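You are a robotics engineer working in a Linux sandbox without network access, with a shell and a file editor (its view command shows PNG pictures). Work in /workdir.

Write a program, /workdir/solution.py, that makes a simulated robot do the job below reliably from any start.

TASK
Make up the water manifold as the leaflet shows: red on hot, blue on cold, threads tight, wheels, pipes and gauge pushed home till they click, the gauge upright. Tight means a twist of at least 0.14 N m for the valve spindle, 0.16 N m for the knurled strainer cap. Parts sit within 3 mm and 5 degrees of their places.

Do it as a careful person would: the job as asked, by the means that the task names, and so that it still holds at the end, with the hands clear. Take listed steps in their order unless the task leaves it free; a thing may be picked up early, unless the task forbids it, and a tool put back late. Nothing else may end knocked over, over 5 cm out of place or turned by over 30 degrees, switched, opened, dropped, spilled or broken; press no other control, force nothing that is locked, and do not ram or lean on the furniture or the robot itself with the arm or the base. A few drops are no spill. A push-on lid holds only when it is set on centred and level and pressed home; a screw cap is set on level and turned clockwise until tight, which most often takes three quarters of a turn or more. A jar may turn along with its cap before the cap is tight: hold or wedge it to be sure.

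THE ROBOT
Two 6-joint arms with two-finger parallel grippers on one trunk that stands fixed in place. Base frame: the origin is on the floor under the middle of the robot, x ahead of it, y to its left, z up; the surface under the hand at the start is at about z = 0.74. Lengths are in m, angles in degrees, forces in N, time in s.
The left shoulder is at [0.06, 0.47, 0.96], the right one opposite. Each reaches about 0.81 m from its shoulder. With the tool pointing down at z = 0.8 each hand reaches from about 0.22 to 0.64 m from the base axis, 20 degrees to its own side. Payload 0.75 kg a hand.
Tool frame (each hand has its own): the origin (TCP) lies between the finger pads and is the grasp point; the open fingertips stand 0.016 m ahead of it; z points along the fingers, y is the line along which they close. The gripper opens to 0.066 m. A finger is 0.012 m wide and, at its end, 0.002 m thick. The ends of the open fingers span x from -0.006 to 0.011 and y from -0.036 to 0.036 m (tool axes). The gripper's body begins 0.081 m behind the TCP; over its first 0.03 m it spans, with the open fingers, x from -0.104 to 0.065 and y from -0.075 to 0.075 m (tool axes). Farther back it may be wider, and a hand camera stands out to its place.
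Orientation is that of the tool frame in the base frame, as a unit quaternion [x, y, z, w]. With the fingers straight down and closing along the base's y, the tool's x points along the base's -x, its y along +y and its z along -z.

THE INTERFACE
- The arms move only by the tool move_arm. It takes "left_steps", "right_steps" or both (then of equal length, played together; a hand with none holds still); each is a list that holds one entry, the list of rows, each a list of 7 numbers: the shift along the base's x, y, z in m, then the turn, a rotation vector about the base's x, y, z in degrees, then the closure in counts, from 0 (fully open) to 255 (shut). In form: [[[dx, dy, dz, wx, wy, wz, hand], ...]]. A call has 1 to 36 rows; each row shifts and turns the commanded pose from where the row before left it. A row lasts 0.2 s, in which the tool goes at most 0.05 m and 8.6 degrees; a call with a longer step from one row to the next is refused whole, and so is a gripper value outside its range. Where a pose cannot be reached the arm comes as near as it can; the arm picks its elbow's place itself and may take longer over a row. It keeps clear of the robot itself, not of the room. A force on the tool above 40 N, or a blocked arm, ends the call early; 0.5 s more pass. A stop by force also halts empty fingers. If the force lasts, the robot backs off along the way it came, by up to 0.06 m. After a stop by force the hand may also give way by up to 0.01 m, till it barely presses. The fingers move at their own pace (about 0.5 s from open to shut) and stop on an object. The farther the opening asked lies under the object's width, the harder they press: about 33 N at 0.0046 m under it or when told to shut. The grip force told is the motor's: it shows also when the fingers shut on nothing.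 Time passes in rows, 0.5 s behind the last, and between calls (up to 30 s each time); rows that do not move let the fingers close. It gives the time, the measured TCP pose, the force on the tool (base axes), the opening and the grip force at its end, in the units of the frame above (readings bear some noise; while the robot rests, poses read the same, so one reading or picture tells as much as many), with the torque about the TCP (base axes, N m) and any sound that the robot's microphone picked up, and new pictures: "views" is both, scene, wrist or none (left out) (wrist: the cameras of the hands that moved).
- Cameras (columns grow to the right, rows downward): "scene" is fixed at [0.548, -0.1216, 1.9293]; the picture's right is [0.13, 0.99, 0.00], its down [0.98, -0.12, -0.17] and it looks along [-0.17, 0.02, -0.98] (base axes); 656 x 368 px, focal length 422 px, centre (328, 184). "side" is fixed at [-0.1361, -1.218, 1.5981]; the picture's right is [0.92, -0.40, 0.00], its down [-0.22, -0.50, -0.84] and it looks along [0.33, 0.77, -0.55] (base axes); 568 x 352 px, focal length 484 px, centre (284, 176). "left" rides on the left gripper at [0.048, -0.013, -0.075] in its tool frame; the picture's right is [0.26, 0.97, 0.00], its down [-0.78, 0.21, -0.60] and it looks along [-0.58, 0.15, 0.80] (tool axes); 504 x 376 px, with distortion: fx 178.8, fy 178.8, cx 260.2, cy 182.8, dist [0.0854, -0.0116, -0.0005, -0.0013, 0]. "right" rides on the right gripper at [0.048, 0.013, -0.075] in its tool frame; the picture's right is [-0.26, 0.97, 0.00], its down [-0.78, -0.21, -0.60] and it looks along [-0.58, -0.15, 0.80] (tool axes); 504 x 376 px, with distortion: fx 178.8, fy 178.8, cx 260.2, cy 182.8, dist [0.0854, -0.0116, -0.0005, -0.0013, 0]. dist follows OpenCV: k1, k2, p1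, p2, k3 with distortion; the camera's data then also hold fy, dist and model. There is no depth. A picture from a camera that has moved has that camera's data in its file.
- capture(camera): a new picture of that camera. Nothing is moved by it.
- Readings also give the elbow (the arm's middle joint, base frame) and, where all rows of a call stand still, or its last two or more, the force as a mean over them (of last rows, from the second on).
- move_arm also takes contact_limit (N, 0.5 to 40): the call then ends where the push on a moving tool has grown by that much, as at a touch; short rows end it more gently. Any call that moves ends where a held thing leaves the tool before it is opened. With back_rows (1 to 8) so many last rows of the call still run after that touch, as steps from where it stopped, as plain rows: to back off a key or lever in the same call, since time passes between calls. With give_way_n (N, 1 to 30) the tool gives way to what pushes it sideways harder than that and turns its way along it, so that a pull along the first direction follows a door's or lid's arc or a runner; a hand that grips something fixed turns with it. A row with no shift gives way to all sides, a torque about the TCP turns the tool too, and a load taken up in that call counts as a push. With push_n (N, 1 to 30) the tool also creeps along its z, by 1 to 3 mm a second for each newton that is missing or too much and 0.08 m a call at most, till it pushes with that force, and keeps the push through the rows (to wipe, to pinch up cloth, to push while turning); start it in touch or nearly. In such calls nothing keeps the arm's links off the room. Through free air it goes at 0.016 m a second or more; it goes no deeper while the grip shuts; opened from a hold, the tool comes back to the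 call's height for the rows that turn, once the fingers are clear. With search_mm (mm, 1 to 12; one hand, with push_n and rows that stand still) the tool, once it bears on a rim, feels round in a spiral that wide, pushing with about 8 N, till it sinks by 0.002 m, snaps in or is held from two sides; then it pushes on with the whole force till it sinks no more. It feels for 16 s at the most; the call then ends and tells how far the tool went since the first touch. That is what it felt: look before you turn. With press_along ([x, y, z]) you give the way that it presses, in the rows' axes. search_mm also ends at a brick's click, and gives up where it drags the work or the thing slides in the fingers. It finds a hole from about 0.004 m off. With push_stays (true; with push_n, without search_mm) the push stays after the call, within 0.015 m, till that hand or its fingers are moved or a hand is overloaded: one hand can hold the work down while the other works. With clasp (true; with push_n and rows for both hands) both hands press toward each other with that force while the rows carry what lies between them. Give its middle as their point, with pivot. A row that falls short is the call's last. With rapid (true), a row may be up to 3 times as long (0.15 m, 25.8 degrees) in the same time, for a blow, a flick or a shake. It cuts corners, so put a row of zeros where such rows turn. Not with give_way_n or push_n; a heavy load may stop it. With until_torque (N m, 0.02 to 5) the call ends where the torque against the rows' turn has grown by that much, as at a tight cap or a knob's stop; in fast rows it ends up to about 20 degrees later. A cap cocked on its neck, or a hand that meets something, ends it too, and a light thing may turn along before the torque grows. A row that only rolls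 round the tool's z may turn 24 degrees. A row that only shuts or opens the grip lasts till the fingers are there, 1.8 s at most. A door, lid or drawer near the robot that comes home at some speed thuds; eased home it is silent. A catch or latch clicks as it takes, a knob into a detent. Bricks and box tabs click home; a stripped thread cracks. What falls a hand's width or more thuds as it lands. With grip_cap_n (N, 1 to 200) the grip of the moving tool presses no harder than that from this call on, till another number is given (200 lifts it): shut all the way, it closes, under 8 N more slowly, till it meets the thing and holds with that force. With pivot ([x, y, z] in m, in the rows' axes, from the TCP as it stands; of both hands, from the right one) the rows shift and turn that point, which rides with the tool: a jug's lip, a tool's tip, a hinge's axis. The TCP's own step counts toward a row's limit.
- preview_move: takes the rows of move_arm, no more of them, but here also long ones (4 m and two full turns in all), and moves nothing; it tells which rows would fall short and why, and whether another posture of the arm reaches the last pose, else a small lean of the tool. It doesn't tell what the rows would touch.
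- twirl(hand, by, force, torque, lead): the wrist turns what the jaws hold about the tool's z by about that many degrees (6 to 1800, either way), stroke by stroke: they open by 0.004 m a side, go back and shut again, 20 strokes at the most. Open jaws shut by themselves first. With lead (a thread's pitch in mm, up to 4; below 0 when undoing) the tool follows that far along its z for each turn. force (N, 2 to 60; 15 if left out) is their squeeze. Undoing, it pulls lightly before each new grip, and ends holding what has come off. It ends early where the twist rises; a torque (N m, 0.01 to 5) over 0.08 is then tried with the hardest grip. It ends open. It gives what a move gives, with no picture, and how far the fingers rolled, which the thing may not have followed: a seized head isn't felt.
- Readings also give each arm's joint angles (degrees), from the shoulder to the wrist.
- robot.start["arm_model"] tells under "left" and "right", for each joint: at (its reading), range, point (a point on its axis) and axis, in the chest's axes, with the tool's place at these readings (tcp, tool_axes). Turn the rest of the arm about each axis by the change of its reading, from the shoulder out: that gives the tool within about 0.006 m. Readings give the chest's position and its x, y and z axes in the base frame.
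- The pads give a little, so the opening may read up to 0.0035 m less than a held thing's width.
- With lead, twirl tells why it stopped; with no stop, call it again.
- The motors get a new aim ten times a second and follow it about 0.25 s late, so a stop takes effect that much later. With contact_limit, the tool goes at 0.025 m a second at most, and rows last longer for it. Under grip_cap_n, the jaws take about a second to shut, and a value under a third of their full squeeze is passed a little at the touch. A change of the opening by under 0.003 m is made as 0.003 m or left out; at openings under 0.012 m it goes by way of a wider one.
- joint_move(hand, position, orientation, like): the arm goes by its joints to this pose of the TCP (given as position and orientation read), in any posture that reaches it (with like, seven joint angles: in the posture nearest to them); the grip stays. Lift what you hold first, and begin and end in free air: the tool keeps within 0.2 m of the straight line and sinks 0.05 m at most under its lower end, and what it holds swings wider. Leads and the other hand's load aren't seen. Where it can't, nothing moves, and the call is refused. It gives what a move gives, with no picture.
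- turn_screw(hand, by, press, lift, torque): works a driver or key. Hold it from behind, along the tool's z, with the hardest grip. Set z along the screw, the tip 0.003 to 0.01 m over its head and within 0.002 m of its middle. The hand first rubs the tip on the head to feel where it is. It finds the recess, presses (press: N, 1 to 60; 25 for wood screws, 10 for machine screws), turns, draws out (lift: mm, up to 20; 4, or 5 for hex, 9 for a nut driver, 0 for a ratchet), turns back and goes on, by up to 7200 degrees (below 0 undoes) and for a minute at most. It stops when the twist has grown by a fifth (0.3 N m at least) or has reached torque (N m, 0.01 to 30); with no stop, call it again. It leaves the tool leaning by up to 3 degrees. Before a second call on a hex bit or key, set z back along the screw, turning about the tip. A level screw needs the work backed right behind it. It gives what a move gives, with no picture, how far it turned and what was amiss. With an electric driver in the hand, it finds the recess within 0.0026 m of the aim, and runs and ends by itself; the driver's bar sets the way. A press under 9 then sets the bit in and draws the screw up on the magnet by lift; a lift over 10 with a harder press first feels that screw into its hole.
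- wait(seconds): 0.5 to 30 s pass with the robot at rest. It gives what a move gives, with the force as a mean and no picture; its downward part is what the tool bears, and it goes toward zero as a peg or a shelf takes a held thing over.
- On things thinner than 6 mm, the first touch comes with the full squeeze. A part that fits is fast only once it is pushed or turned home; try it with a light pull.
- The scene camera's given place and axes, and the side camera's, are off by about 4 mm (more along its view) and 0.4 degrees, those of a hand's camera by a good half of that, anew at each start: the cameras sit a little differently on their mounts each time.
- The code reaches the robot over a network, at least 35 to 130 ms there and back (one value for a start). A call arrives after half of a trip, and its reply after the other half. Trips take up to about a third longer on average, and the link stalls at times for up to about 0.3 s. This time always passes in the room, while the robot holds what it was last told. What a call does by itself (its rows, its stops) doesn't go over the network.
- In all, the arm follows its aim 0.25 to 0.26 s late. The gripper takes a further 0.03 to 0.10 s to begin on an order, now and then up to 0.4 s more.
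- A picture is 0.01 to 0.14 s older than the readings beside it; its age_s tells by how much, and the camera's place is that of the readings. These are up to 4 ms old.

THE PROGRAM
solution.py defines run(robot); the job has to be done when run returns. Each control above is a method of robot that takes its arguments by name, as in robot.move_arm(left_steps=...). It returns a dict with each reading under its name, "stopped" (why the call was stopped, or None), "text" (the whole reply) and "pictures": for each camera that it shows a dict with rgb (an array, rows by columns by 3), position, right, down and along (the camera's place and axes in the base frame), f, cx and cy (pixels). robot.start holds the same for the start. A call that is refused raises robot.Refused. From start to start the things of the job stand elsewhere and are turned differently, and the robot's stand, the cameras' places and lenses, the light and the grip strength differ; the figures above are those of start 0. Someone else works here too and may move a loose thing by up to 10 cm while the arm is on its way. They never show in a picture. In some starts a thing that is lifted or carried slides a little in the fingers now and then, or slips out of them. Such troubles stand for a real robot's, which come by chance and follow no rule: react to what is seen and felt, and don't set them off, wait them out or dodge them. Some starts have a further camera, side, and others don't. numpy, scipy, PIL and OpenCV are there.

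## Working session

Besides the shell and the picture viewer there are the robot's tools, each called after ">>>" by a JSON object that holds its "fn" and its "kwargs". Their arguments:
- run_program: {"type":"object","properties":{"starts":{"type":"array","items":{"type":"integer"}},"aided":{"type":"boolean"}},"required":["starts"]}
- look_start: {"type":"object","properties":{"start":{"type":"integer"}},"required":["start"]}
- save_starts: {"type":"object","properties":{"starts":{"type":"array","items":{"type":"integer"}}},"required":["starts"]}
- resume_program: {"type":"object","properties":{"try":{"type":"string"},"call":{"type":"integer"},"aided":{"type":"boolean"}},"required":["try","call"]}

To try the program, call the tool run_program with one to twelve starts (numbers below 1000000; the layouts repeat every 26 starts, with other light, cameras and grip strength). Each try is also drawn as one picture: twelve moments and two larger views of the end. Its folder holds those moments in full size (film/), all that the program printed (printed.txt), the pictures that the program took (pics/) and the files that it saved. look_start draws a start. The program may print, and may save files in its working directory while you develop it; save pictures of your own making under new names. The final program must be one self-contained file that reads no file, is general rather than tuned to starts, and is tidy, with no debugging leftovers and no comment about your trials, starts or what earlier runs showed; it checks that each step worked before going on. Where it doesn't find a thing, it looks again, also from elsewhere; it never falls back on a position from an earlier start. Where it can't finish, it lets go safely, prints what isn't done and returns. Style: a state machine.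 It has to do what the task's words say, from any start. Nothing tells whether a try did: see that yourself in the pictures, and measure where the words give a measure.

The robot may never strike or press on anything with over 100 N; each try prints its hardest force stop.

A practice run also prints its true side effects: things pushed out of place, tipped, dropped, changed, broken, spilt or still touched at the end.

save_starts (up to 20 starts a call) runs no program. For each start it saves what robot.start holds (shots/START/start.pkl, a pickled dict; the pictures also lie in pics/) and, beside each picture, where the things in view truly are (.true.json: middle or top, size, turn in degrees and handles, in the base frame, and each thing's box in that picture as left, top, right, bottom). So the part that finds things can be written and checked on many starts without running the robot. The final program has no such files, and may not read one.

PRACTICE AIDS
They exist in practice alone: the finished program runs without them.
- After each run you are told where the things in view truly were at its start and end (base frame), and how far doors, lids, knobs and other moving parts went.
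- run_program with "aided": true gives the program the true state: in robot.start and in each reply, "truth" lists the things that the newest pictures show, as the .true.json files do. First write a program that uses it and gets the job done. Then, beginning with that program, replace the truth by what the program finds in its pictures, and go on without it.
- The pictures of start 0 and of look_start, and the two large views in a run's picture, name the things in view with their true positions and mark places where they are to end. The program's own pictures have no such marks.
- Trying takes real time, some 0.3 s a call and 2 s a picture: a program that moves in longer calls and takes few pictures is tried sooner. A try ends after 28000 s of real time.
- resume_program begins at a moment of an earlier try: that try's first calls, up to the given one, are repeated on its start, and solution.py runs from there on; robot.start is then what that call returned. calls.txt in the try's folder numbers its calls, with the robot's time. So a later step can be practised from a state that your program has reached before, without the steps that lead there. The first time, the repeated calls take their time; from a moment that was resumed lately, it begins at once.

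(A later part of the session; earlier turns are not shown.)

```bash
cd /workdir && cat src/m5_parts.py src/m6_find.py
```

```text
# ---------------------------------------------------------------- the parts and the leaflet's steps

SPINS = np.radians(np.arange(0, 360, 15))
PITCH = 2 * MM
DIAL_UPRIGHT = -90 * DEG


def pad_point(tip=8):
    """The point between the pads, in the tool frame, that lies this many mm from the fingertips."""
    return np.array([2.5, 0, 16 - tip]) * MM


class Waist:
    """Where the fingers can take a part: at height z, `tip` mm from their ends, up to a lean from its axis."""

    def __init__(self, z, width, tip=8, cost=0.0, lean=180, endwise=False):
        self.centre, self.width, self.pad = Z * z * MM, width * MM, pad_point(tip)
        self.cost, self.lean, self.endwise = cost, lean * DEG, endwise

    def grips(self, axes, costs):
        return Grips(Pose(self.centre - axes @ self.pad, axes), self.width, self.cost + costs)


class Grips:
    """Tool poses in a part's frame, the width that the fingers shut on, and what each pose costs."""

    def __init__(self, grasps, width, costs):
        self.grasps, self.width, self.costs = grasps, width, costs


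class Kind:
    """A sort of part.

    rests: (tilt, height of its middle) for each way it can be laid down, the usual one first.
    falls: the same for other ways in which it may end up after a fall.
    waists: the first serves to fit it, at the given leans and rolls of the hand; the others only to move it.
    entry, home: how deep it goes before it needs a thread or a click, and how deep it ends.
    spins: the turns about its axis that look different.
    """

    def __init__(self, name, shape, rests, waists, leans, entry, home, fixing=None, paint=None, squeeze=200,
                 spins=(0,), rolls=(0, 180), falls=()):
        self.name, self.shape, self.rests, self.falls = name, shape, rests, list(falls)
        self.waists, self.waist = waists, waists[0]
        self.entry, self.home, self.fixing, self.squeeze = entry * MM, home * MM, fixing, squeeze
        self.spins = np.radians(spins)
        lean, roll, azimuth = lattice(np.radians(leans), np.radians(rolls), SPINS).T
        self.grips = self.waist.grips(tool_axes(azimuth, lean, roll), 1.0 * (roll != roll[0]))
        tints = sorted({s.tint for s in shape.solids if s.tint})
        cores = [np.vstack([s.core() for s in shape.solids if s.tint == tint]) for tint in tints]
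        self.patches = [(paint if tint == 'paint' else tint, core[::1 + len(core) // 40])
                        for tint, core in zip(tints, cores)]
        self.coloured = np.vstack([points for _, points in self.patches])

    def resting(self, rest, places, yaws):
        return Pose(places + Z * rest[1] * MM, rot_z(yaws) @ rot_x(rest[0] * DEG)) @ Pose(-self.shape.middle)


SPINDLES = Kind('spindle', SPINDLE, [(90, 12), (0, 23)],
                [Waist(20, 25), Waist(21, 25, 5, 1.5), Waist(40, 6.8, 5, 3, lean=100), Waist(5, 17.8, 4, 4),
                 Waist(23, 45.5, 4, 3, endwise=True)],
                range(15, 66, 5), 6, 12.5, 'thread', spins=(0, -15, 15, 30))
WHEELS = {paint: Kind(f'{paint} wheel', WHEEL, [(0, 11), (90, 18)], [Waist(13, 36.5), Waist(15.5, 36.5, 5, 2)],
                      range(15, 56, 5), 9, 12.5, 'click', paint, spins=(0, -15, 15), falls=[(50, 18)])
          for paint in ('red', 'blue')}
STRAINERS = Kind('strainer', STRAINER, [(0, 27.5), (90, 11.5)], [Waist(48, 22), Waist(38, 22)],
                 range(15, 51, 5), 29, 39.7, squeeze=20)
CAPS = Kind('cap', CAP, [(0, 13), (90, 19.7)], [Waist(17, 38.5), Waist(13, 38.5)],
            range(15, 51, 5), 9.5, 14.7, 'thread')
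GAUGES = Kind('gauge', GAUGE, [(0, 22.5), (53.5, 17.7), (90, 24.8)], [Waist(36, 48.6), Waist(39, 48.6, 6, 1.5)],
              range(15, 56, 5), 9, 14, 'click', falls=[(180, 22.5)])
PIPES = {paint: Kind(f'{paint} pipe', PIPE, [(90, 12)], [Waist(94, 20), Waist(50, 15, 6, 1, lean=140)],
                     range(55, 91, 5), 14, 18, 'click', paint, rolls=(180,), falls=[(90, 24)])
         for paint in ('red', 'blue')}
STEM_TOP, STRAINER_PROUD = 111.5, 104.5
COLLAR = {SPINDLES: 25.5 * MM, CAPS: 17 * MM, GAUGES: 36 * MM}


class Job:
    """One part to be fitted. Its seat is the mouth that the part goes into, in the manifold's frame."""

    def __init__(self, name, kind, mouth, axes=np.eye(3), after=None):
        self.name, self.kind, self.after = name, kind, after
        self.seat = Pose(np.array(mouth) * MM, axes)
        self.pose = None
        self.locked = self.done = False
        self.effort = 0

    def at(self, depth, spin=0.0):
        return self.seat @ Pose(-Z * np.asarray(depth)[..., None], rot_z(spin))


def leaflet_steps(manifold):
    """The leaflet's steps. Within a step the middle of the bench comes first, so the hands work over bare seats."""
    valves = sorted(zip(range(1, 5), VALVE_Y, ('red', 'red', 'blue', 'blue')),
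                    key=lambda valve: abs(manifold.apply(Y * valve[1] * MM)[1]))
    spindles = [Job(f'spindle {n}', SPINDLES, (0, y, BOSS_TOP)) for n, y, _ in valves]
    wheels = [Job(f'{paint} wheel {n}', WHEELS[paint], (0, y, STEM_TOP), after=spindle)
              for (n, y, paint), spindle in zip(valves, spindles)]
    strainer = Job('strainer', STRAINERS, (0, STRAINER_Y, STRAINER_TOP))
    cap = Job('strainer cap', CAPS, (0, STRAINER_Y, STRAINER_PROUD), after=strainer)
    gauge = Job('gauge', GAUGES, (0, GAUGE_Y, BOSS_TOP))
    pipes = [Job(f'{paint} pipe {n}', PIPES[paint], (OUTLET_X, y, BAR_Z), TOWARD_ROBOT) for n, y, paint in valves]
    return [spindles, wheels, [strainer], [cap], [gauge], pipes]


def is_tumbled(kind, pose):
    return abs(angle_between(pose.axis, Z) / DEG - kind.rests[0][0]) > 30


class Part:
    """A loose part. It is sure once a hand's camera has seen it from near."""

    def __init__(self, kind, pose, score, sure, failed_grips=()):
        self.kind, self.pose, self.score, self.sure = kind, pose, score, sure
        self.looked_from, self.failed_grips = [], list(failed_grips)

    @property
    def middle(self):
        return self.pose.apply(self.kind.shape.middle)


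class Bench:
    """What is known to stand on the bench."""

    def __init__(self, calibration):
        self.calibration = calibration
        self.steps = leaflet_steps(calibration.manifold)
        self.jobs = sum(self.steps, [])
        self.board = self.table = None
        self.leaflet, self.rack, self.loose = [], [], []

    @property
    def manifold(self):
        return self.calibration.manifold

    def assembly(self, without=None):
        fitted = [(job.kind.shape, self.manifold @ job.pose) for job in self.jobs if job.pose and job is not without]
        return [(MANIFOLD, self.manifold)] + fitted

    def things(self, without=None):
        loose = [(part.kind.shape, part.pose) for part in self.loose if part is not without]
        fixed = [(shape, pose) for shape, pose in ((BOARD, self.board), (BRINK, self.table)) if pose]
        return self.assembly(without) + self.leaflet + self.rack + fixed + loose

    def dropped(self, places):
        """The places, brought down onto the table, the board or the manifold's plate."""
        height = np.zeros(places.shape[:-1])
        for pose, shape, rim in ((self.manifold, MANIFOLD, 4 * MM), (self.board, BOARD, 0)):
            if pose:
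                base, xy = shape.solids[0], pose.local(places)[..., :2]
                height[((xy > base.outline.min(0) - rim) & (xy < base.outline.max(0) + rim)).all(-1)] = base.z1
        return places * [1, 1, 0] + Z * (TABLE_Z + height)[..., None]

    def wanted(self):
        return Counter(job.kind for job in self.jobs if not job.pose)

    def missing(self):
        """The kinds of which fewer parts are surely found than are still to be fitted."""
        return self.wanted() - Counter(part.kind for part in self.loose if part.sure)

    def candidates(self, kind):
        """The loose parts of this kind that are best seen, as many as are wanted."""
        parts = [part for part in self.loose if part.kind is kind]
        return sorted(parts, key=lambda part: -part.score)[:self.wanted()[kind]]

    def lying_near(self, part, within):
        """The well-seen loose part of this one's kind that lies nearest to it, if there is one."""
        parts = [other for other in self.loose if other.kind is part.kind and other.score > 0.35
                 and norm(other.middle - part.middle) < within]
        return min(parts, key=lambda other: norm(other.middle - part.middle), default=None)

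    def forecast(self, kind, without=None):
        """What will stand on the bench when the last part of this kind is due."""
        last = max(i for i, job in enumerate(self.jobs) if job.kind is kind)
        fitted = [(job.kind.shape, self.manifold @ job.at(job.kind.home)) for job in self.jobs[:last]]
        return self.things(without) + fitted

    def note(self, found):
        """Enters newly seen parts in place of what was known to lie there, unless that is the surer."""
        for part in found:
            rivals = [old for old in self.loose if norm((old.middle - part.middle)[:2]) < 20 * MM]
            if part.sure or not any(old.sure or old.score > part.score for old in rivals):
                part.looked_from = [eye for old in rivals for eye in old.looked_from]
                part.failed_grips = [axes for old in rivals for axes in old.failed_grips]
                self.loose = [old for old in self.loose if old not in rivals] + [part]
# ---------------------------------------------------------------- finding things

UNKNOWN = 0.5
SURE, NEAR, FAR = 0.45, 0.24, 0.33


def ramp(x, low, high):
    return np.clip((x - low) / (high - low), 0, 1)


def cover(view, clouds, grow=0):
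    """The pixels covered by the convex bodies that these clouds of points outline."""
    mask = np.zeros(view.rgb.shape[:2], np.uint8)
    for points in clouds:
        points = points[view.pose.local(points)[:, 2] > 8 * MM]
        if len(points) > 2:
            cv2.fillConvexPoly(mask, cv2.convexHull(np.round(view.project(points)).astype(np.int32)), 1)
    return cv2.dilate(mask, disc(grow)) > 0


def clouds_of(solids, pose):
    return [pose.apply(solid.corners(4)) for solid in solids]


def bench_places(cell):
    return lattice(*(np.arange(low, high, cell) for low, high in zip(BENCH_LOW, BENCH_HIGH)), [TABLE_Z])


def tint_maps(view):
    """How much each pixel looks like each material, judged against the colour of the bench's wood."""
    red, green, blue = cv2.split(np.log(cv2.GaussianBlur(view.image, (0, 0), 0.6) + 8))
    places = bench_places(6 * MM)
    columns, rows = (np.unique(view.project(places[view.shows(places)]) // 4, axis=0).astype(int) * 4).T
    u, v = (c - np.median(c[rows, columns]) if len(rows) else c for c in (red - green, blue - green))
    maps = {'red': ramp(u, 0.2, 0.4) * ramp(v, -0.4, -0.2), 'blue': ramp(v, 0.38, 0.55),
            'brass': ramp(-u - v, 0.05, 0.15) * ramp(-v, -0.3, -0.15)}
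    maps['steel'] = ramp(0.86 * v - 0.5 * u, 0.07, 0.2) * (1 - np.maximum.reduce(list(maps.values())))
    return maps


class Search:
    """Looks for loose parts in one view: by their colours first, then by their edges."""

    def __init__(self, view, bench):
        self.view, self.bench, self.others = view, bench, bench.assembly() + view.carried
        self.edges, self.tints = edge_maps(view, 1.0), tint_maps(view)
        known = clouds_of(MANIFOLD.solids[1:], bench.manifold)
        for shape, pose in self.others[1:] + bench.leaflet + [(BRINK, bench.table.shifted(-Z * 12 * MM))]:
            known += clouds_of(shape.solids, pose)
        if view.tool:
            known += [view.tool.apply((FINGER_SKIN + Y * view.opening / 2) * [1, sign, 1]) for sign in (1, -1)]
        hidden = cover(view, known, 1)
        hidden[[0, -1]] = hidden[:, [0, -1]] = True
        self.tints['steel'][cover(view, clouds_of(MANIFOLD.solids[:1], bench.manifold), 1)] = UNKNOWN
        for tint in self.tints.values():
            tint[hidden] = UNKNOWN

    def shares(self, kind, poses):
        return [self.view.lookup(self.tints[tint], poses.apply(points)).mean(-1) for tint, points in kind.patches]

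    def colour(self, kind, poses):
        return np.prod(self.shares(kind, poses), 0) ** (1 / len(kind.patches))

    def seeds(self, kind, rest, places):
        """The few poses at these places whose colours match best, and stand out from what is around them."""
        tinted = np.maximum.reduce([self.tints[tint] for tint, _ in kind.patches])
        up = Z * kind.resting(rest, 0 * Z, 0).apply(kind.coloured).mean(0)
        places = places[self.view.lookup(cv2.dilate(tinted, disc(4)), places + up) > UNKNOWN + 0.1]
        yaws = np.radians(np.arange(0, 360 if rest[0] % 180 else 1, 10 if kind.shape is PIPE else 20))
        scores = np.array([self.colour(kind, kind.resting(rest, places, yaw)) for yaw in yaws])
        halo = raised(polygon(12, np.abs(kind.shape.corners[:, 0]).max() + 14 * MM), 0)
        around = self.view.lookup(tinted, (places + up)[:, None] + halo).mean(1)
        rank, found = (scores.max(0) > UNKNOWN + 0.03) * (scores.max(0) - 0.7 * around), []
        while len(rank) and rank.max() > 0.2 and len(found) < (10 if kind.shape is SPINDLE else 5):
            k = rank.argmax()
            found.append(kind.resting(rest, places[k], yaws[scores[:, k].argmax()]))
            rank[np.linalg.norm(places - places[k], axis=1) < 0.02] = 0
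        return found

    def refine(self, kind, pose, reach, turns, propped=False):
        """The part that matches best within that reach of the pose and at these turns from it.

        A propped part may rest on something else, at another height and tilt.
        """
        view, shape, middle = self.view, kind.shape, pose.apply(kind.shape.middle)
        distance = norm(middle - view.pose.p)
        steps = np.linspace(-reach, reach, 2 * int(reach * view.focal[0] / distance) + 3)
        poses = [pose.turned(rot_z(turn * DEG), middle) for turn in turns]
        doubts = [(1.0, doubt_of([3, 3, 1.5 if shape is PIPE else 0.7], [0.7, 0.7, 6]), (2, 1.5, 1, 1))]
        doubts += [(0.85, doubt_of(6, 10), (3, 3, 2, 2, 1.5, 1, 1))] * (propped and distance < NEAR)
        found = Part(kind, pose, 0.0, False)
        for start in likeliest(view, self.edges, shape, poses, lattice(steps, steps, [0]), self.others,
                               lambda moved: 0.5 * self.colour(kind, moved), 2 + len(poses) // 9):
            for weight, doubt, spreads in doubts:
                fit = fit_edges([view], shape, start, doubt, spreads, self.others)
                shown = min(view.shows(fit.pose.apply(points)).mean() for _, points in kind.patches)
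                share = min(1.0, 0.3 + shown, fit.count / (0.6 * len(shape.edges(start.local(view.pose.p)))))
                score = weight * fit.score * np.sqrt(self.colour(kind, fit.pose) * share)
                if score > found.score and fit.pose.apply(shape.corners)[:, 2].min() > TABLE_Z - 6 * MM:
                    found = Part(kind, fit.pose, float(score), False)
        whole = view.framed(found.pose.apply(shape.corners)).mean() > 0.95
        clear = distance < NEAR and whole and (shape is not WHEEL or self.check_wheel(found))
        found.sure = bool(clear and found.score > SURE and max(self.shares(kind, found.pose)) > UNKNOWN + 0.05)
        return found

    def check_wheel(self, part):
        """Marks down a wheel whose paint runs on past it, and turns it over if its socket is on the other side.

        Gives whether it shows which side that is.
        """
        view, pose = self.view, part.pose
        clouds = clouds_of(WHEEL.solids, pose)
        around = cover(view, clouds, 5) & ~cover(view, clouds, 2)
        part.score *= 1 - 2.5 * float((self.tints[part.kind.patches[0][0]][around] > UNKNOWN).sum() / (around.sum() + 1))
        facing = unit(pose.local(view.pose.p) - WHEEL.middle)[2]
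        face = WHEEL.middle * (1 + np.sign(facing))
        centre, rim = (pose.apply(face + raised(polygon(12, r * MM), 0)) for r in (2, 9))
        if abs(facing) < 0.25 or not view.shows(centre, self.others).all():
            return False
        centre, rim = (view.sample(view.project(points)[None])[0].sum(1) for points in (centre, rim))
        if (centre.min() < 0.5 * np.median(rim)) != (facing < 0):
            part.pose = pose @ Pose(2 * WHEEL.middle, rot_x(np.pi))
        return True

    def turns(self, kind, pose):
        if abs(pose.axis[2]) > 0.7:
            return kind.spins / DEG
        if kind.shape is PIPE:
            return [-5, 0, 5, 175, 180, 185]
        return range(0, 360, 20 if self.view.tool else 30)

    def plain(self, part):
        """Whether the part would show well in this view."""
        others = self.others + [(other.kind.shape, other.pose) for other in self.bench.loose
                                if other.sure and other is not part]
        points = part.pose.apply(part.kind.coloured)
        return norm(part.middle - self.view.pose.p) < NEAR and self.view.shows(points, others).mean() > 0.8

    def parts(self, kinds, least, fallen):
        """The parts of these kinds that score at least so much; those of the fallen kinds may lie any way up."""
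        places, known = bench_places(4 * MM), [part for part in self.bench.loose if part.kind in kinds]
        if self.view.tool:
            places = places[np.linalg.norm(places - self.view.pose.p, axis=1) < FAR]
            known = [part for part in known if norm(part.middle - self.view.pose.p) < FAR]
        on_table = (self.bench.table.local(places)[:, :2] > 10 * MM).all(1)
        places = self.bench.dropped(places[on_table & self.view.framed(places)])
        seeds = [(part.kind, part.pose) for part in known]
        for kind in kinds:
            for rest in kind.rests + kind.falls if kind in fallen else kind.rests[:1]:
                seeds += [(kind, seed) for seed in self.seeds(kind, rest, places)]
        found = [self.refine(kind, seed, 6 * MM, self.turns(kind, seed), kind in fallen) for kind, seed in seeds]
        kept, taken = [], np.zeros(self.view.rgb.shape[:2], bool)
        for part in sorted(found, key=lambda p: -p.score * (1.3 if p.kind.shape is PIPE else 1)
                           * (0.85 if is_tumbled(p.kind, p.pose) else 1)):
            own = cover(self.view, clouds_of(part.kind.shape.solids, part.pose))
            if part.score > least and own.any() and taken[own].mean() < 0.45:
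                kept.append(part)
                taken |= own
        return kept


def find_table(view, manifold):
    """The table's corner on the near right, where its wood ends on the way out from the manifold."""
    plan = Plan(view, TABLE_Z, (0.15, BENCH_LOW[1]), (manifold.p[0] + 0.1, manifold.p[1] + 0.2), 3 * MM)
    grey = plan.view_of(view.image.mean(2))
    other = (plan.view_of(tint_maps(view)['steel']) > 0.5) | (grey < 0.4 * np.median(grey[plan.valid]))
    corner = []
    for axis, limit in ((0, manifold.p[0] - 0.1), (1, manifold.p[1] - 0.42)):
        along = plan.points[..., axis].mean(1 - axis)
        share = (other & plan.valid).sum(1 - axis) / (plan.valid.sum(1 - axis) + 1)
        corner.append(along[(share > 0.7) & (along < limit)].max(initial=along[0]))
    return Pose([*corner, TABLE_Z])


def find_board(view, manifold):
    """The drilled board's pose from the overhead picture: its dark holes first, then its edges."""
    places = bench_places(3 * MM)
    holes = places[:, None] + np.array([s.frame.p + Z * s.z1 for s in BOARD.solids[1:]]) @ manifold.R.T
    grey = cv2.blur(cv2.cvtColor(view.rgb, cv2.COLOR_RGB2GRAY), (3, 3))
    darkness = view.lookup(1 - grey / (cv2.medianBlur(grey, 15) + 1.0), holes)
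    pose = Pose(places[np.clip(darkness, 0, 0.4).sum(1).argmax()], manifold.R)
    fit = fit_edges([view], BOARD, pose, doubt_of([5, 5, 0.1], [0.1, 0.1, 2]))
    return fit.pose if fit.score > 0.2 else None


def find_leaflet(view, manifold):
    """A wedge that holds the leaflet, which stands behind the manifold and leans away from it."""
    plan = Plan(view, TABLE_Z, (manifold.p[0] + 0.05, BENCH_LOW[1] + 0.1), (1.0, BENCH_HIGH[1]), 3 * MM)
    paper = plan.view_of(tint_maps(view)['steel']) > 0.3
    paper = cv2.morphologyEx(paper.astype(np.uint8), cv2.MORPH_OPEN, disc(2))
    paper = cv2.morphologyEx(cv2.morphologyEx(paper, cv2.MORPH_CLOSE, disc(3)), cv2.MORPH_OPEN, disc(11))
    for sheet in sorted(plan.blobs(paper > 0, 0.008), key=lambda blob: norm(blob.mean(0) - manifold.p))[:1]:
        hull = sheet[ConvexHull(sheet[:, :2]).vertices]
        sides = np.roll(hull, -1, 0) - hull
        foot = sides[np.argmax(-sides[:, 1] * (np.abs(sides[:, 0]) < 0.6 * np.abs(sides[:, 1])))]
        axes = rot_z(heading(foot) + np.pi / 2)
        low, high = (hull @ axes).min(0), (hull @ axes).max(0)
        wedge = Solid(0, (high[1] - low[1]) / MM, np.array([[0., 0], [130, -265], [200, 0]]), axes=ALONG_BAR)
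        return [(Shape([wedge], 500), Pose(axes @ low, axes))]
    return []


def find_held(view, kind, expected, others):
    """The fit of a part in the fingers, where it may have slid or pivoted."""
    tool, shape, maps = view.tool, kind.shape, edge_maps(view, 1.2)
    pad = tool.apply(pad_point())
    poses = [(expected @ Pose(R=rot_z(spin))).turned(to_matrix(tool.R[:, 1] * pivot * DEG), pad)
             for spin in kind.spins for pivot in range(-30, 31, 6)]
    shifts = lattice(np.arange(-12, 13, 1.5), [0], np.arange(-12, 13, 1.5)) * MM @ tool.R.T
    starts = likeliest(view, maps, shape, poses, shifts, others,
                       lambda moved: -5 * np.linalg.norm(moved.p - expected.p, axis=1))
    doubt = doubt_of([2, 2, 2], [3, 4, 3], tool.R)
    kept = fit_edges([view], shape, expected, doubt, (3, 2, 1.5, 1, 1, 1), others)
    slid = max((fit_edges([view], shape, start, doubt, (2, 1.5, 1, 1), others) for start in starts),
               key=lambda fit: fit.score, default=kept)
    return slid if slid.score > kept.score + 0.06 else kept


def steadied(pose, gripped, shape, eye):
    """A picture tells least along its line of sight; there the part is taken to stand where it was gripped."""
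    middle = pose.apply(shape.middle)
    sight, weight = unit(middle - eye), np.linalg.inv(doubt_of([0.6, 0.6, 2], 1, pose.R)[:3, :3])
    shift = sight @ weight @ (gripped.apply(shape.middle) - middle) / (sight @ weight @ sight + (1.5 * MM) ** -2)
    return pose.shifted(sight * np.clip(shift, -2.5 * MM, 2.5 * MM))


def find_seated(view, job, manifold, others):
    """The fit of the job's part in its seat, at whatever depth it stands."""
    kind, seat = job.kind, manifold @ job.seat
    poses = [manifold @ job.pose @ Pose(R=rot_z(spin)) for spin in kind.spins]
    shifts = np.arange(-8, 8.1, 1)[:, None] * MM * seat.axis
    starts = likeliest(view, edge_maps(view, 1.0), kind.shape, poses, shifts, others, lambda moved: 0)
    doubt = doubt_of([1, 1, 3], [1.5, 1.5, 6], seat.R)
    return max((fit_edges([view], kind.shape, start, doubt, (2, 1.5, 1, 1), others) for start in starts),
               key=lambda fit: fit.score, default=Fit(None))


def dial_marks():
    """Points on the needle, and on all that is printed on the dial, in the gauge's frame."""
    rays = np.array([[np.cos(a), np.sin(a)] for a in np.radians([225, 157.5, 90, 22.5, -45])])
    needle = np.arange(2, 17)[:, None] * rays[0]
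    ticks = np.vstack([r * rays for r in (17.5, 18.2, 19, 19.7, 20.4)])
    figures = np.vstack([11.7 * rays + shift for shift in polygon(4, 1.2)] + [lattice(range(-5, 6, 2), [-14])])
    return raised(needle, 45.1) * MM, raised(np.vstack([needle, ticks, figures]), 45.1) * MM


def read_dial(view, pose):
    """The gauge's pose, spun about its axis till the print on its dial matches; None if that is not clear."""
    needle, marks = dial_marks()
    red, green, _ = cv2.split(np.log(cv2.GaussianBlur(view.image, (0, 0), 0.6) + 8))
    tries = lattice(np.arange(0, 360, 1.0), *[np.arange(-1.5, 1.6, 0.5)] * 2, [0])
    poses = pose @ Pose(tries[:, 1:] * MM, rot_z(tries[:, 0] * DEG))
    face = pose.apply(raised(np.vstack([polygon(24, r) for r in (6, 10, 14, 18)]), 45.1) * MM)
    if view.shows(face).mean() < 0.8:
        return None
    white = np.percentile(view.sample(view.project(face)[None], green), 70)
    ink, redness = np.clip(white - green, 0, 0.35), red - green
    scores = (view.sample(view.project(poses.apply(marks)), ink).mean(1)
              + 0.5 * view.sample(view.project(poses.apply(needle)), redness).mean(1))
    best = scores.argmax()
    rival = scores[np.abs(wrap(tries[:, 0] - tries[best, 0], 360)) > 15].max()
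    if scores[best] - rival < 0.2 * (scores[best] - np.median(scores)):
        return None
    return Pose(pose.p, poses.R[best])
```

```bash
cd /workdir && cat src/m7_plan.py
```

```text
# ---------------------------------------------------------------- planning

HAND_CAMERA = np.array([48, 0, -75]) * MM
CLEAR_SIGHT = unit([-0.3, 0, 1])
LEAST_SLACK = np.array([0, -2]) * MM
STAGE = np.array([0.34, 0, TABLE_Z])
STAND = Shape([Solid(0, 830, rectangle(-200, 205, -620, 620))] + [Solid(0, 1000, 75, (60, y, 0)) for y in (-470, 470)],
              500)


class Terrain:
    """The height of whatever stands on the bench, grown by several margins to tell clearances quickly."""

    CELL, LOW, SIZE = 2 * MM, np.array([0.0, -0.9]), np.array([500, 900])
    MARGINS = np.array([0, 2, 4, 8, 14, 24], np.float32) * MM

    def __init__(self, things):
        top = np.full(self.SIZE, TABLE_Z, np.float32)
        for shape, pose in things + [(STAND, Pose())]:
            for solid, planes in zip(shape.solids, shape.planes):
                self.add(top, pose.apply(solid.corners()), planes[:, :3] @ pose.R.T, planes[:, 3], pose.p)
        self.levels = np.stack([cv2.dilate(top, disc(round(m / self.CELL))) for m in self.MARGINS], -1)

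    def cells(self, points):
        return np.clip(np.round((points[..., :2] - self.LOW) / self.CELL).astype(int), 0, self.SIZE - 1)

    def add(self, top, corners, normals, offsets, origin):
        (i0, j0), (i1, j1) = self.cells(corners.min(0)), self.cells(corners.max(0)) + 1
        places = self.LOW + lattice(np.arange(i0, i1), np.arange(j0, j1)) * self.CELL
        slope = np.where(np.abs(normals[:, 2]) < 1e-6, 1e-6, normals[:, 2])
        z = (offsets + 0.4 * MM + normals @ origin - places @ normals[:, :2].T) / slope
        roof, floor = z[:, slope > 0].min(1), z[:, slope < 0].max(1)
        patch = top[i0:i1, j0:j1]
        np.maximum(patch, np.where(roof > floor, roof, 0).reshape(patch.shape), out=patch, casting='unsafe')

    def clearance(self, points):
        cells = self.cells(points)
        above = points[..., 2:].astype(np.float32) - self.levels[cells[..., 0], cells[..., 1]]
        return np.minimum(above, self.MARGINS).max(-1)

    def slack(self, tools, opening, every=1):
        """How much more room than they need the fingertips have, and the rest of the hand."""
        points, need = (a[::every] for a in hand_points(opening))
        spare = self.clearance(tools.apply(points)) - need
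        tips = points[:, 2] > -8 * MM
        return spare[..., tips].min(-1), spare[..., ~tips].min(-1)


def strain(q):
    """The cost of a posture: a straight elbow or wrist and joints near their ends make the arm imprecise."""
    q = np.degrees(q)
    room = (np.minimum(q - np.degrees(JOINT_MIN), np.degrees(JOINT_MAX) - q) * [1, 3, 1, 1, 1, 1]).min(-1)
    cost = sum(np.maximum(short, 0) ** 2 for short in (
        (58 - q[..., 2]) / 13, (26 - np.abs(q[..., 4])) / 7, (14 - room) / 4,
        (np.abs(q[..., 4]) - 85) / 10, (np.abs(q[..., 3]) - 100) / 50, (q[..., 2] - 150) / 8))
    bad = np.isnan(cost) | (q[..., 2] < 28) | (np.abs(q[..., 4]) < 9) | (room < 6)
    return np.where(bad, np.inf, cost)


def reach_cost(side, sweeps):
    """For each row of tool poses: the strain of going through them, and the posture to begin in."""
    q = postures(side, sweeps)
    jump = np.abs(np.diff(q, axis=-3)).max((-3, -1), initial=0)
    cost = np.where(jump < 45 * DEG, strain(q).max(-2), np.inf)
    return cost.min(-1), np.where(cost[..., :1] <= cost[..., 1:], q[..., 0, 0, :], q[..., 0, 1, :])


def room_cost(terrain, sweeps, opening):
    """For each row of tool poses: the cost of how near the hand comes to things."""
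    spare = np.ones((2, len(sweeps.p)))
    for every, step in lattice([11, 1], np.arange(sweeps.p.shape[1])[::-1]):
        free = np.flatnonzero((spare > LEAST_SLACK[:, None]).all(0))
        for k in np.array_split(free, len(free) // (300 * every) + 1):
            spare[:, k] = np.minimum(spare[:, k], terrain.slack(sweeps[k, step], opening, every))
    tips, rest = np.maximum(spare, LEAST_SLACK[:, None])
    cost = 2 * np.exp(-tips / (2 * MM)) + 6 * np.exp(-rest / (5 * MM)) + 12 * (rest < 0)
    return np.where((spare > LEAST_SLACK[:, None]).all(0), cost, np.inf)


def sweep_cost(side, sweeps, terrain, opening):
    cost, q = reach_cost(side, sweeps)
    possible = np.isfinite(cost)
    cost[possible] += room_cost(terrain, sweeps[possible], opening)
    return cost, q


def slant_cost(tools):
    """The cost of a hand that leans far, or has one finger lower than the other."""
    lean, tilt = angle_between(tools.axis, -Z) / DEG, np.arcsin(np.minimum(np.abs(tools.R[..., 2, 1]), 1)) / DEG
    return np.where((lean < 72) & (tilt < 51), (np.maximum(lean - 35, 0) / 20) ** 2 + (tilt / 25) ** 2, np.inf)


def way_back(tools):
    """The way up that keeps a gripped thing midway between the fingers."""
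    across = tools.R[..., 1]
    return unit(Z - across * across[..., 2:])


def approach(tools):
    """The way down to each tool pose: from where the camera has a good view, just above it, and there."""
    up = way_back(tools)
    return stack([tools.shifted(0.035 * (up - tools.axis)), tools.shifted(0.025 * up), tools], tools.p.ndim - 1)


def widened(width, margin):
    return min(width + margin, MAX_OPENING)


class Choice:
    """A planned use of one arm: its cost, the posture to begin in, and what else belongs to it."""

    def __init__(self, cost=np.inf, side=None, q=None, **details):
        self.cost, self.side, self.q = float(cost), side, q
        self.__dict__.update(details)

    def __bool__(self):
        return bool(np.isfinite(self.cost))


def cheapest(choices):
    return min(choices, key=lambda choice: choice.cost, default=Choice())


def free_grips(part, skewed):
    """Grips from all round that serve to move a part; a skewed one turns it square as the fingers shut."""
    steps = (6, 3, 9) if skewed else (15, 10, 90)
    azimuth, lean, roll = np.radians(lattice(*map(range, (0, 0, 0), (360, 61, 360), steps))).T
    axes = part.pose.R.T @ tool_axes(azimuth, lean)
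    axes = axes @ rot_z(heading(axes[:, 2]) + roll)
    for waist in part.kind.waists:
        skew = np.abs(np.degrees(angle_between(axes[..., 1], Z)) % 180 - 90)
        skew = 90 - skew if waist.endwise else skew
        k = (skew < (21 if skewed else 6)) & (angle_between(axes[..., 2], -Z) <= waist.lean)
        if k.any():
            yield waist.grips(axes[k], (skew[k] / 12) ** 2)


def squared(place):
    """Where a part at this place between the fingers ends up when they shut on it."""
    axis = place.axis
    return place.turned(shortest_turn(axis, axis * ([1, 0, 1] if abs(axis[1]) < 0.7 else Y)), pad_point(6))


def gripping(part, grips):
    """The tool poses for these grips, a little higher where the fingertips would graze what the part lies on."""
    tools = part.pose @ grips.grasps
    ends = lattice(FINGER[0, 1:3], np.array([-0.5, 0.5]) * (grips.width + 16 * MM), FINGER[:1, 0])
    height = tools.apply(ends)[..., 2].min(-1) - part.pose.apply(part.kind.shape.corners)[:, 2].min()
    return tools.shifted(way_back(tools) * np.clip(3.5 * MM - height, 0, 2.5 * MM)[:, None])


def plan_picks(side, part, grips, terrain, onward=0.0, count=1):
    """The best few of these grips on the part, each with the opening to come in with."""
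    tools = gripping(part, grips)
    grasps, sweeps = part.pose.inv() @ tools, approach(tools)
    cost, q = reach_cost(side, sweeps)
    cost += slant_cost(tools) + grips.costs + onward
    for axes in part.failed_grips:
        cost += 8 * np.exp(-((tools.R - axes) ** 2).sum((1, 2)) / 0.4)
    room, openings = np.full(len(cost), np.inf), np.zeros(len(cost))
    for margin, extra in ((18 * MM, 0), (10 * MM, 2)):
        k = np.flatnonzero(np.isfinite(cost) & (room > 2 + extra))
        tried = room_cost(terrain, sweeps[k], widened(grips.width, margin)) + extra
        openings[k[tried < room[k]]] = widened(grips.width, margin)
        room[k] = np.minimum(room[k], tried)
    cost += room
    return [Choice(cost[k], side, q[k], part=part, grasp=grasps[k], width=grips.width, opening=openings[k])
            for k in np.argsort(cost)[:count] if np.isfinite(cost[k])]


def seating_costs(side, job, manifold, terrain, grasps):
    """For each grip and each spin of the part: the cost of taking it into its seat, and the posture above it."""
    kind = job.kind
    depths = np.array([-0.03, 0, kind.home if kind.fixing == 'click' else kind.entry + 2 * MM])
    sweeps = manifold @ job.at(depths, SPINS[:, None]) @ grasps[:, None, None]
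    flat = Pose(sweeps.p.reshape(-1, 3, 3), sweeps.R.reshape(-1, 3, 3, 3))
    cost, q = sweep_cost(side, flat, terrain, widened(kind.waist.width, 12 * MM))
    return (cost + slant_cost(flat[:, 0])).reshape(-1, len(SPINS)), q.reshape(-1, len(SPINS), 6)


def spin_costs(kind):
    askew = np.abs(wrap(SPINS - DIAL_UPRIGHT))
    return (2 * (askew > 0.01) + askew) * (kind is GAUGES)


def fitting_costs(side, job, manifold, terrain):
    """The cost of fitting the part with each of the grips that serve for that."""
    n = len(SPINS)
    table = seating_costs(side, job, manifold, terrain, job.kind.grips.grasps[::n])[0]
    return 1.5 * (table[:, (np.arange(n)[:, None] + np.arange(n)) % n] + spin_costs(job.kind)).min(2).ravel()


def plan_direct(part, terrain, fitting):
    """The best grip that takes a part from where it lies into its seat."""
    best = cheapest(pick for side in SIDES for pick in plan_picks(side, part, part.kind.grips, terrain, fitting[side]))
    best.direct = True
    return best


def bare_radius(terrain, spots, most, height):
    """How far round each spot on the table nothing stands that high."""
    rings = np.arange(0, most, 5 * MM)
    around = spots[:, None, None] + np.array([raised(polygon(32, r), height) for r in rings])
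    return np.minimum.accumulate(terrain.clearance(around).min(2) > 0, axis=1).sum(1) * 5 * MM


def staging_poses(kind, terrain, fitting, tumbled):
    """Ways to lay a part on a free spot within both arms' reach, and the cost of fitting it from there."""
    spots = STAGE + lattice(np.arange(-0.04, 0.12, 0.02), np.arange(-0.24, 0.25, 0.02), [0])
    size = np.linalg.norm(kind.shape.corners - kind.shape.middle, axis=1).max()
    rank, chosen = np.linalg.norm(spots - STAGE, axis=1) - 8 * bare_radius(terrain, spots, size + 0.05, 1 * MM), []
    for _ in range(6):
        chosen.append(spots[rank.argmin()])
        rank[np.linalg.norm(spots - chosen[-1], axis=1) < 0.05] += 0.2
    rests = kind.rests if tumbled else kind.rests[:1]
    poses = [kind.resting(rest, np.repeat(chosen, len(SPINS), 0), np.tile(SPINS, len(chosen))) for rest in rests]
    poses = Pose(np.vstack([pose.p for pose in poses]), np.vstack([pose.R for pose in poses]))
    onward = np.full(len(poses.p), 40.0)
    for side in SIDES:
        k = np.flatnonzero(np.isfinite(fitting[side]))
        tools = poses[:, None] @ kind.grips.grasps[k]
        cost = reach_cost(side, tools[:, :, None])[0] + slant_cost(tools) + kind.grips.costs[k] + fitting[side][k]
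        onward = np.minimum(onward, cost.min(1, initial=np.inf))
    return poses, onward + np.tile(np.repeat(0.2 * np.arange(len(chosen)), len(SPINS)), len(rests))


def plan_laying(side, kind, place, width, terrain, fitting, staging, tip=0):
    """The best pose to lay a part in that is held at this place in the fingers.

    With tip, the part is let go that many degrees off its rest, to fall the rest of the way.
    """
    poses, onward = staging
    tools = poses @ place.turned(rot_y(tip * DEG), pad_point()).inv()
    lowest = (tools @ place).apply(kind.shape.corners)[..., 2].min(1)
    tools = tools.shifted(Z * (TABLE_Z + (1.5 + abs(tip) / 15) * MM - lowest)[:, None])
    cost, q = sweep_cost(side, approach(tools), terrain, widened(width, 12 * MM))
    cost += slant_cost(tools) + (tip / 8) ** 2
    order = [k for k in np.argsort(cost + onward)[:5] if np.isfinite(cost[k])]
    return cheapest(Choice(cost[k] + min(40, plan_direct(Part(kind, poses[k], 1, True), terrain, fitting).cost), side,
                           q[k], pose=poses[k], let_go=(tools[k] @ place).shifted(-Z * 1.5 * MM)) for k in order)


def plan_relay(part, terrain, later, fitting, skewed):
    """The best grip that takes a part from where it lies to a pose from which it can be fitted later."""
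    kind = part.kind
    staging = poses, onward = staging_poses(kind, later, fitting, is_tumbled(kind, part.pose))

    def roughly(pick):
        tools = poses @ squared(pick.grasp.inv()).inv()
        return pick.cost + (reach_cost(pick.side, tools[:, None])[0] + slant_cost(tools) + onward).min()

    picks = [pick for grips in free_grips(part, skewed) for side in SIDES
             for pick in plan_picks(side, part, grips, terrain, count=40)]
    picks = sorted(picks, key=roughly)[:3]
    for pick in picks:
        laying = plan_laying(pick.side, kind, squared(pick.grasp.inv()), pick.width, later, fitting, staging)
        pick.cost, pick.direct = pick.cost + laying.cost + 3, False
    return cheapest(picks)


def ease(part, terrain):
    """How much room the hand has to spare in its best grip on the part; below zero where none fits."""
    best = -40 * MM
    for grips in free_grips(part, False):
        tools = gripping(part, grips)
        for side in SIDES:
            k = np.isfinite(reach_cost(side, tools[:, None])[0] + slant_cost(tools))
            if k.any():
                tips, rest = terrain.slack(tools[k], widened(grips.width, 12 * MM), 3)
                best = max(best, np.minimum(4 * tips, rest).max() - grips.costs.min() * MM)
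    return best


def shoves(part, terrain):
    """Ways to shove a low part along, the best first: the point touched, the move and where the part should end."""
    skin = part.pose.apply(np.vstack([solid.corners(4) for solid in part.kind.shape.solids]))
    middle, foot, lying = part.middle, skin[:, 2].min(), abs(part.pose.axis[2]) < 0.7
    if skin[:, 2].max() - foot > 42 * MM:
        return []
    footprint = raised(polygon(12, part.kind.waist.width / 2), foot - middle[2])
    grounded, options = terrain.clearance(middle + footprint).min(), []
    for angle, aside, length in lattice(SPINS, np.array([0, -6, 6, -12, 12][:1 + 4 * lying]) * MM, [0.022, 0.045]):
        way, across = rot_z(angle).T[:2]
        band = skin[np.abs((skin - middle) @ across - aside) < 7.5 * MM]
        lever = way * ((middle - band) @ way).max(initial=0) - across * aside
        slant = wrap(heading(lever) - angle)
        turn = 2 * np.arctan(np.tan(slant / 2) * np.exp(length * norm(lever) / (lever @ lever + 0.012 ** 2))) - slant
        end = Part(part.kind, part.pose.turned(rot_z(turn), middle - lever).shifted(way * length), 1.0, False)
        track = np.linspace(middle, end.middle, 5)[:, None] + footprint
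        if len(band) and abs(turn) < 60 * DEG and terrain.clearance(track).min() > grounded - 1 * MM:
            spot = np.r_[end.middle[:2], TABLE_Z]
            away = min(norm(spot - shoulder) for shoulder in SHOULDER.values())
            likely = [end.pose.turned(rot_z(a * DEG), end.middle) for a in ((-20, 20) if lying else (0,))]
            merit = np.mean([min(ease(Part(part.kind, pose, 1.0, False), terrain), 10 * MM) for pose in likely])
            merit += 0.3 * (bare_radius(terrain, spot[None], 0.07, 0.01)[0] - away)
            options.append(Choice(-merit / MM, touch=np.r_[(middle - lever)[:2], foot], move=way * length, end=end))
    return sorted(options, key=lambda option: option.cost)


def plan_shove(side, place, options, terrain, crowded):
    """The best of these shoves for a pipe that is held as a stick, at this place in the fingers.

    terrain is the bench without the part to be shoved, crowded the bench with it.
    """
    azimuth, lean, spin = np.radians(lattice(range(0, 360, 30), range(0, 31, 10), range(0, 360, 15))).T
    axes = rot_z(azimuth) @ rot_y(lean) @ rot_z(spin - azimuth)
    body, best = np.vstack([solid.corners(6) for solid in PIPE.solids]) + Z * 3 * MM, Choice()
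    for option in options:
        head_start = option.cost - options[0].cost
        if head_start > best.cost:
            break
        way = unit(option.move)
        start = Pose(option.touch + Z * 14 * MM - way * 16 * MM, axes) @ Pose(-Z * 6 * MM)
        move = option.move + way * 8 * MM
        sticks = stack([start.shifted(shift) for shift in (Z * 0.035, 0, move / 2, move)], 1)
        room = np.minimum(crowded.clearance(sticks[:, :2].apply(body)), terrain.clearance(sticks[:, 2:].apply(body)))
        room = room.min((1, 2))
        k = np.flatnonzero(room > 1.9 * MM)
        cost, q = sweep_cost(side, sticks[k] @ place.inv(), crowded, 20 * MM)
        cost += head_start + 10 * np.exp(-room[k] / (3 * MM)) + (lean[k] / (20 * DEG)) ** 2
        best = cheapest([best] + [Choice(cost[i], side, q[i], start=start[k[i]], move=move, end=option.end)
                                  for i in np.argsort(cost)[:1]])
    return best


def stick_costs(bench, part):
    """For each arm and each grip on a pipe: the cost of shoving the part with it."""
    terrain, crowded = Terrain(bench.things(part)), Terrain(bench.things())
    grasps, options = PIPES['red'].grips.grasps, shoves(part, terrain)
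    lean = angle_between(grasps.axis, -Z) / DEG
    return {side: np.where(lean < 68, (lean - 55) / 5, np.inf)
            + plan_shove(side, grasps[lean.argmin()].inv(), options, terrain, crowded).cost for side in SIDES}


def plan_fetch(bench, parts, fitting, direct=True):
    """Which of the parts to take and how: straight to its use if that is easy, else first to a better place."""
    places = [(part, Terrain(bench.things(part))) for part in parts]
    choices = [plan_direct(part, terrain, fitting) for part, terrain in places if direct and not must_be_righted(part)]
    for skewed, limit in ((False, 9), (True, 20)):
        if cheapest(choices).cost > limit:
            choices += [plan_relay(part, terrain, Terrain(bench.forecast(part.kind, part)), fitting, skewed)
                        for part, terrain in places]
    return cheapest(choices)


def must_be_righted(part):
    """A gauge is stood up before it is fitted, so that its dial can be read."""
    return part.kind is GAUGES and is_tumbled(GAUGES, part.pose)


def pick_cost(part, things):
    terrain = Terrain(things)
    return cheapest(pick for grips in free_grips(part, False) for side in SIDES
                    for pick in plan_picks(side, part, grips, terrain)).cost


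def gets_shut_in(bench, part):
    """Whether the parts that are fitted before this one will stand in the way of taking it."""
    x, y, _ = bench.manifold.local(part.middle) / MM
    if x < (-190 if part.kind.shape is PIPE else -90) or not -460 < y < 120:
        return False
    later = pick_cost(part, bench.forecast(part.kind, part))
    return later > 12 or later > pick_cost(part, bench.things(part)) + 4


def stroke_tools(centre, azimuths, lean, roll):
    axes = tool_axes(azimuths, lean, roll)
    return Pose(centre - axes @ pad_point(), axes)


def plan_strokes(centre, width, terrain, spans):
    """The best arc for turning what stands upright at the centre; spans are clockwise, in degrees."""
    lean, roll, start = np.radians(lattice(range(0, 61, 5), (0, 180), range(0, 360, 10))).T
    choices = []
    for side in SIDES:
        for span in spans:
            along = np.radians(np.linspace(0, span, int(abs(span) / 20) + 2))
            arcs = stroke_tools(centre, start[:, None] - along, lean[:, None], roll[:, None])
            for margin, extra in ((20 * MM, 0), (13 * MM, 2)):
                cost, q = sweep_cost(side, arcs, terrain, widened(width, margin))
                cost += extra + 2 * (lean / (45 * DEG)) ** 2 + 0.3 * roll + 3 * (1 - span / spans[0])
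                k = cost.argmin()
                choices.append(Choice(cost[k], side, q[k], lean=lean[k], roll=roll[k], start=start[k],
                                      span=span * DEG, opening=widened(width, margin)))
    return cheapest(choices)


def aimed(targets, axes, distances):
    """Tool poses whose camera sees the targets just past the fingertips."""
    return Pose(targets - (axes @ (HAND_CAMERA + distances[:, None] * CLEAR_SIGHT)[..., None])[..., 0], axes)


def plan_view(target, slant, terrain, handicaps, used, load):
    """A posture that shows the target from near, at about this slant from above, and not from a used place.

    handicaps: for each arm that may serve, what it costs to use it. load: points of what the hand carries.
    """
    tries = lattice(np.radians(range(0, 360, 15)), np.radians([5, 20, 35, 50, 62]), np.radians([0, 90, 180, 270]),
                    [0.15, 0.18, 0.22])
    tools = aimed(target, tool_axes(*tries.T[:3]), tries[:, 3])
    eyes = tools.apply(HAND_CAMERA[None])[:, 0]
    sight = target + unit(eyes - target)[:, None] * np.arange(0.03, 0.14, 0.005)[:, None]
    taste = ((angle_between(eyes - target, Z) / DEG - slant) / 15) ** 2 + 25 * tries[:, 3]
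    taste += 6 * np.exp(-np.maximum(terrain.clearance(sight).min(1), -10 * MM) / (8 * MM))
    taste[terrain.clearance(tools.apply(load)).min(1, initial=1) < 20 * MM] = np.inf
    for eye in used:
        taste += 8 * np.exp(-(np.linalg.norm(eyes - eye, axis=1) / 0.08) ** 2)
    choices = []
    for side, handicap in handicaps.items():
        cost, q = reach_cost(side, tools[:, None])
        near = np.argsort(cost + taste)[:200]
        cost = (cost + taste)[near] + room_cost(terrain, tools[near, None].shifted(-Z * 0.015), MAX_OPENING)
        choices.append(Choice(cost.min() + handicap, side, q[near[cost.argmin()]]))
    return cheapest(choices)


def calibration_postures(side, manifold, terrain, count):
    """Postures as unlike each other as can be that all show the manifold; the first is the plainest."""
    tries = lattice(np.arange(-330, 1, 55) * MM, np.radians(range(-80, 81, 20)), np.radians([10, 25, 40, 55]),
                    np.radians(range(-120, 181, 60)), [0.17, 0.21])
    tools = aimed(manifold.apply(tries[:, :1] * Y + Z * 0.06), tool_axes(*tries.T[1:4]), tries[:, 4])
    cost, q = reach_cost(side, tools[:, None])
    safe = (cost < 3) & (tools.p[:, 2] > TABLE_Z + 0.125) & (tools.p[:, 0] < manifold.p[0] + 0.02)
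    safe[safe] = np.isfinite(room_cost(terrain, tools[safe, None].shifted(-Z * 0.035), MAX_OPENING))
    tries, q, cost = tries[safe], q[safe], cost[safe]
    oddness = 10 * np.abs(tries[:, 0] + 0.165) + np.abs(tries[:, 3]) - 10 * tries[:, 4] + cost + np.abs(q[:, 3])
    chosen = [oddness.argmin()]
    while len(chosen) < count:
        apart = np.linalg.norm((q[:, None] - q[chosen]) * [2, 2, 2, 1, 1.5, 0.5], axis=2).min(1)
        chosen.append((apart - 0.1 * cost).argmax())
    return list(q[chosen])


def parking(side):
    return inverse(side, Pose([0.22, 1.1 * SHOULDER[side][1], 1.03], tool_axes(0, 10 * DEG)), np.zeros(6))


def route(side, start, goal, terrain, opening, load):
    """Stations from one posture to another between which the hand and its load (points) keep clear."""
    lift = np.radians([0, -7, 4, 0, 0, 0])
    points, need = hand_points(opening)
    points, need = np.vstack([points[::2], load]), np.r_[need[::2], np.zeros(len(load))]

    def spare(q):
        return (terrain.clearance(forward(side, q).apply(points)) - need).min(-1)

    ends = spare(np.array([start, goal]))
    best = -np.inf, None
    for up, down in sorted(lattice(range(6), range(6)).tolist(), key=lambda k: sum(k) + 0.1 * abs(k[0] - k[1])):
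        stations = [start + up * lift] * bool(up) + [goal + down * lift] * bool(down) + [goal]
        way = np.vstack([np.linspace(a, b, int(np.abs(b - a).max() / (2 * DEG)) + 3)
                         for a, b in zip([start] + stations, stations)])
        places = forward(side, way).p
        eased = [end - 3 * MM + 0.15 * np.linalg.norm(places - p, axis=1) for end, p in zip(ends, places[[0, -1]])]
        margin = (spare(way) - np.minimum(np.minimum(*eased), 18 * MM)).min()
        if margin >= 0:
            return stations
        best = max(best, (margin, stations), key=lambda b: b[0])
    if best[0] < -12 * MM:
        raise Trouble(f'no free way for the {side} arm')
    return best[1]
```

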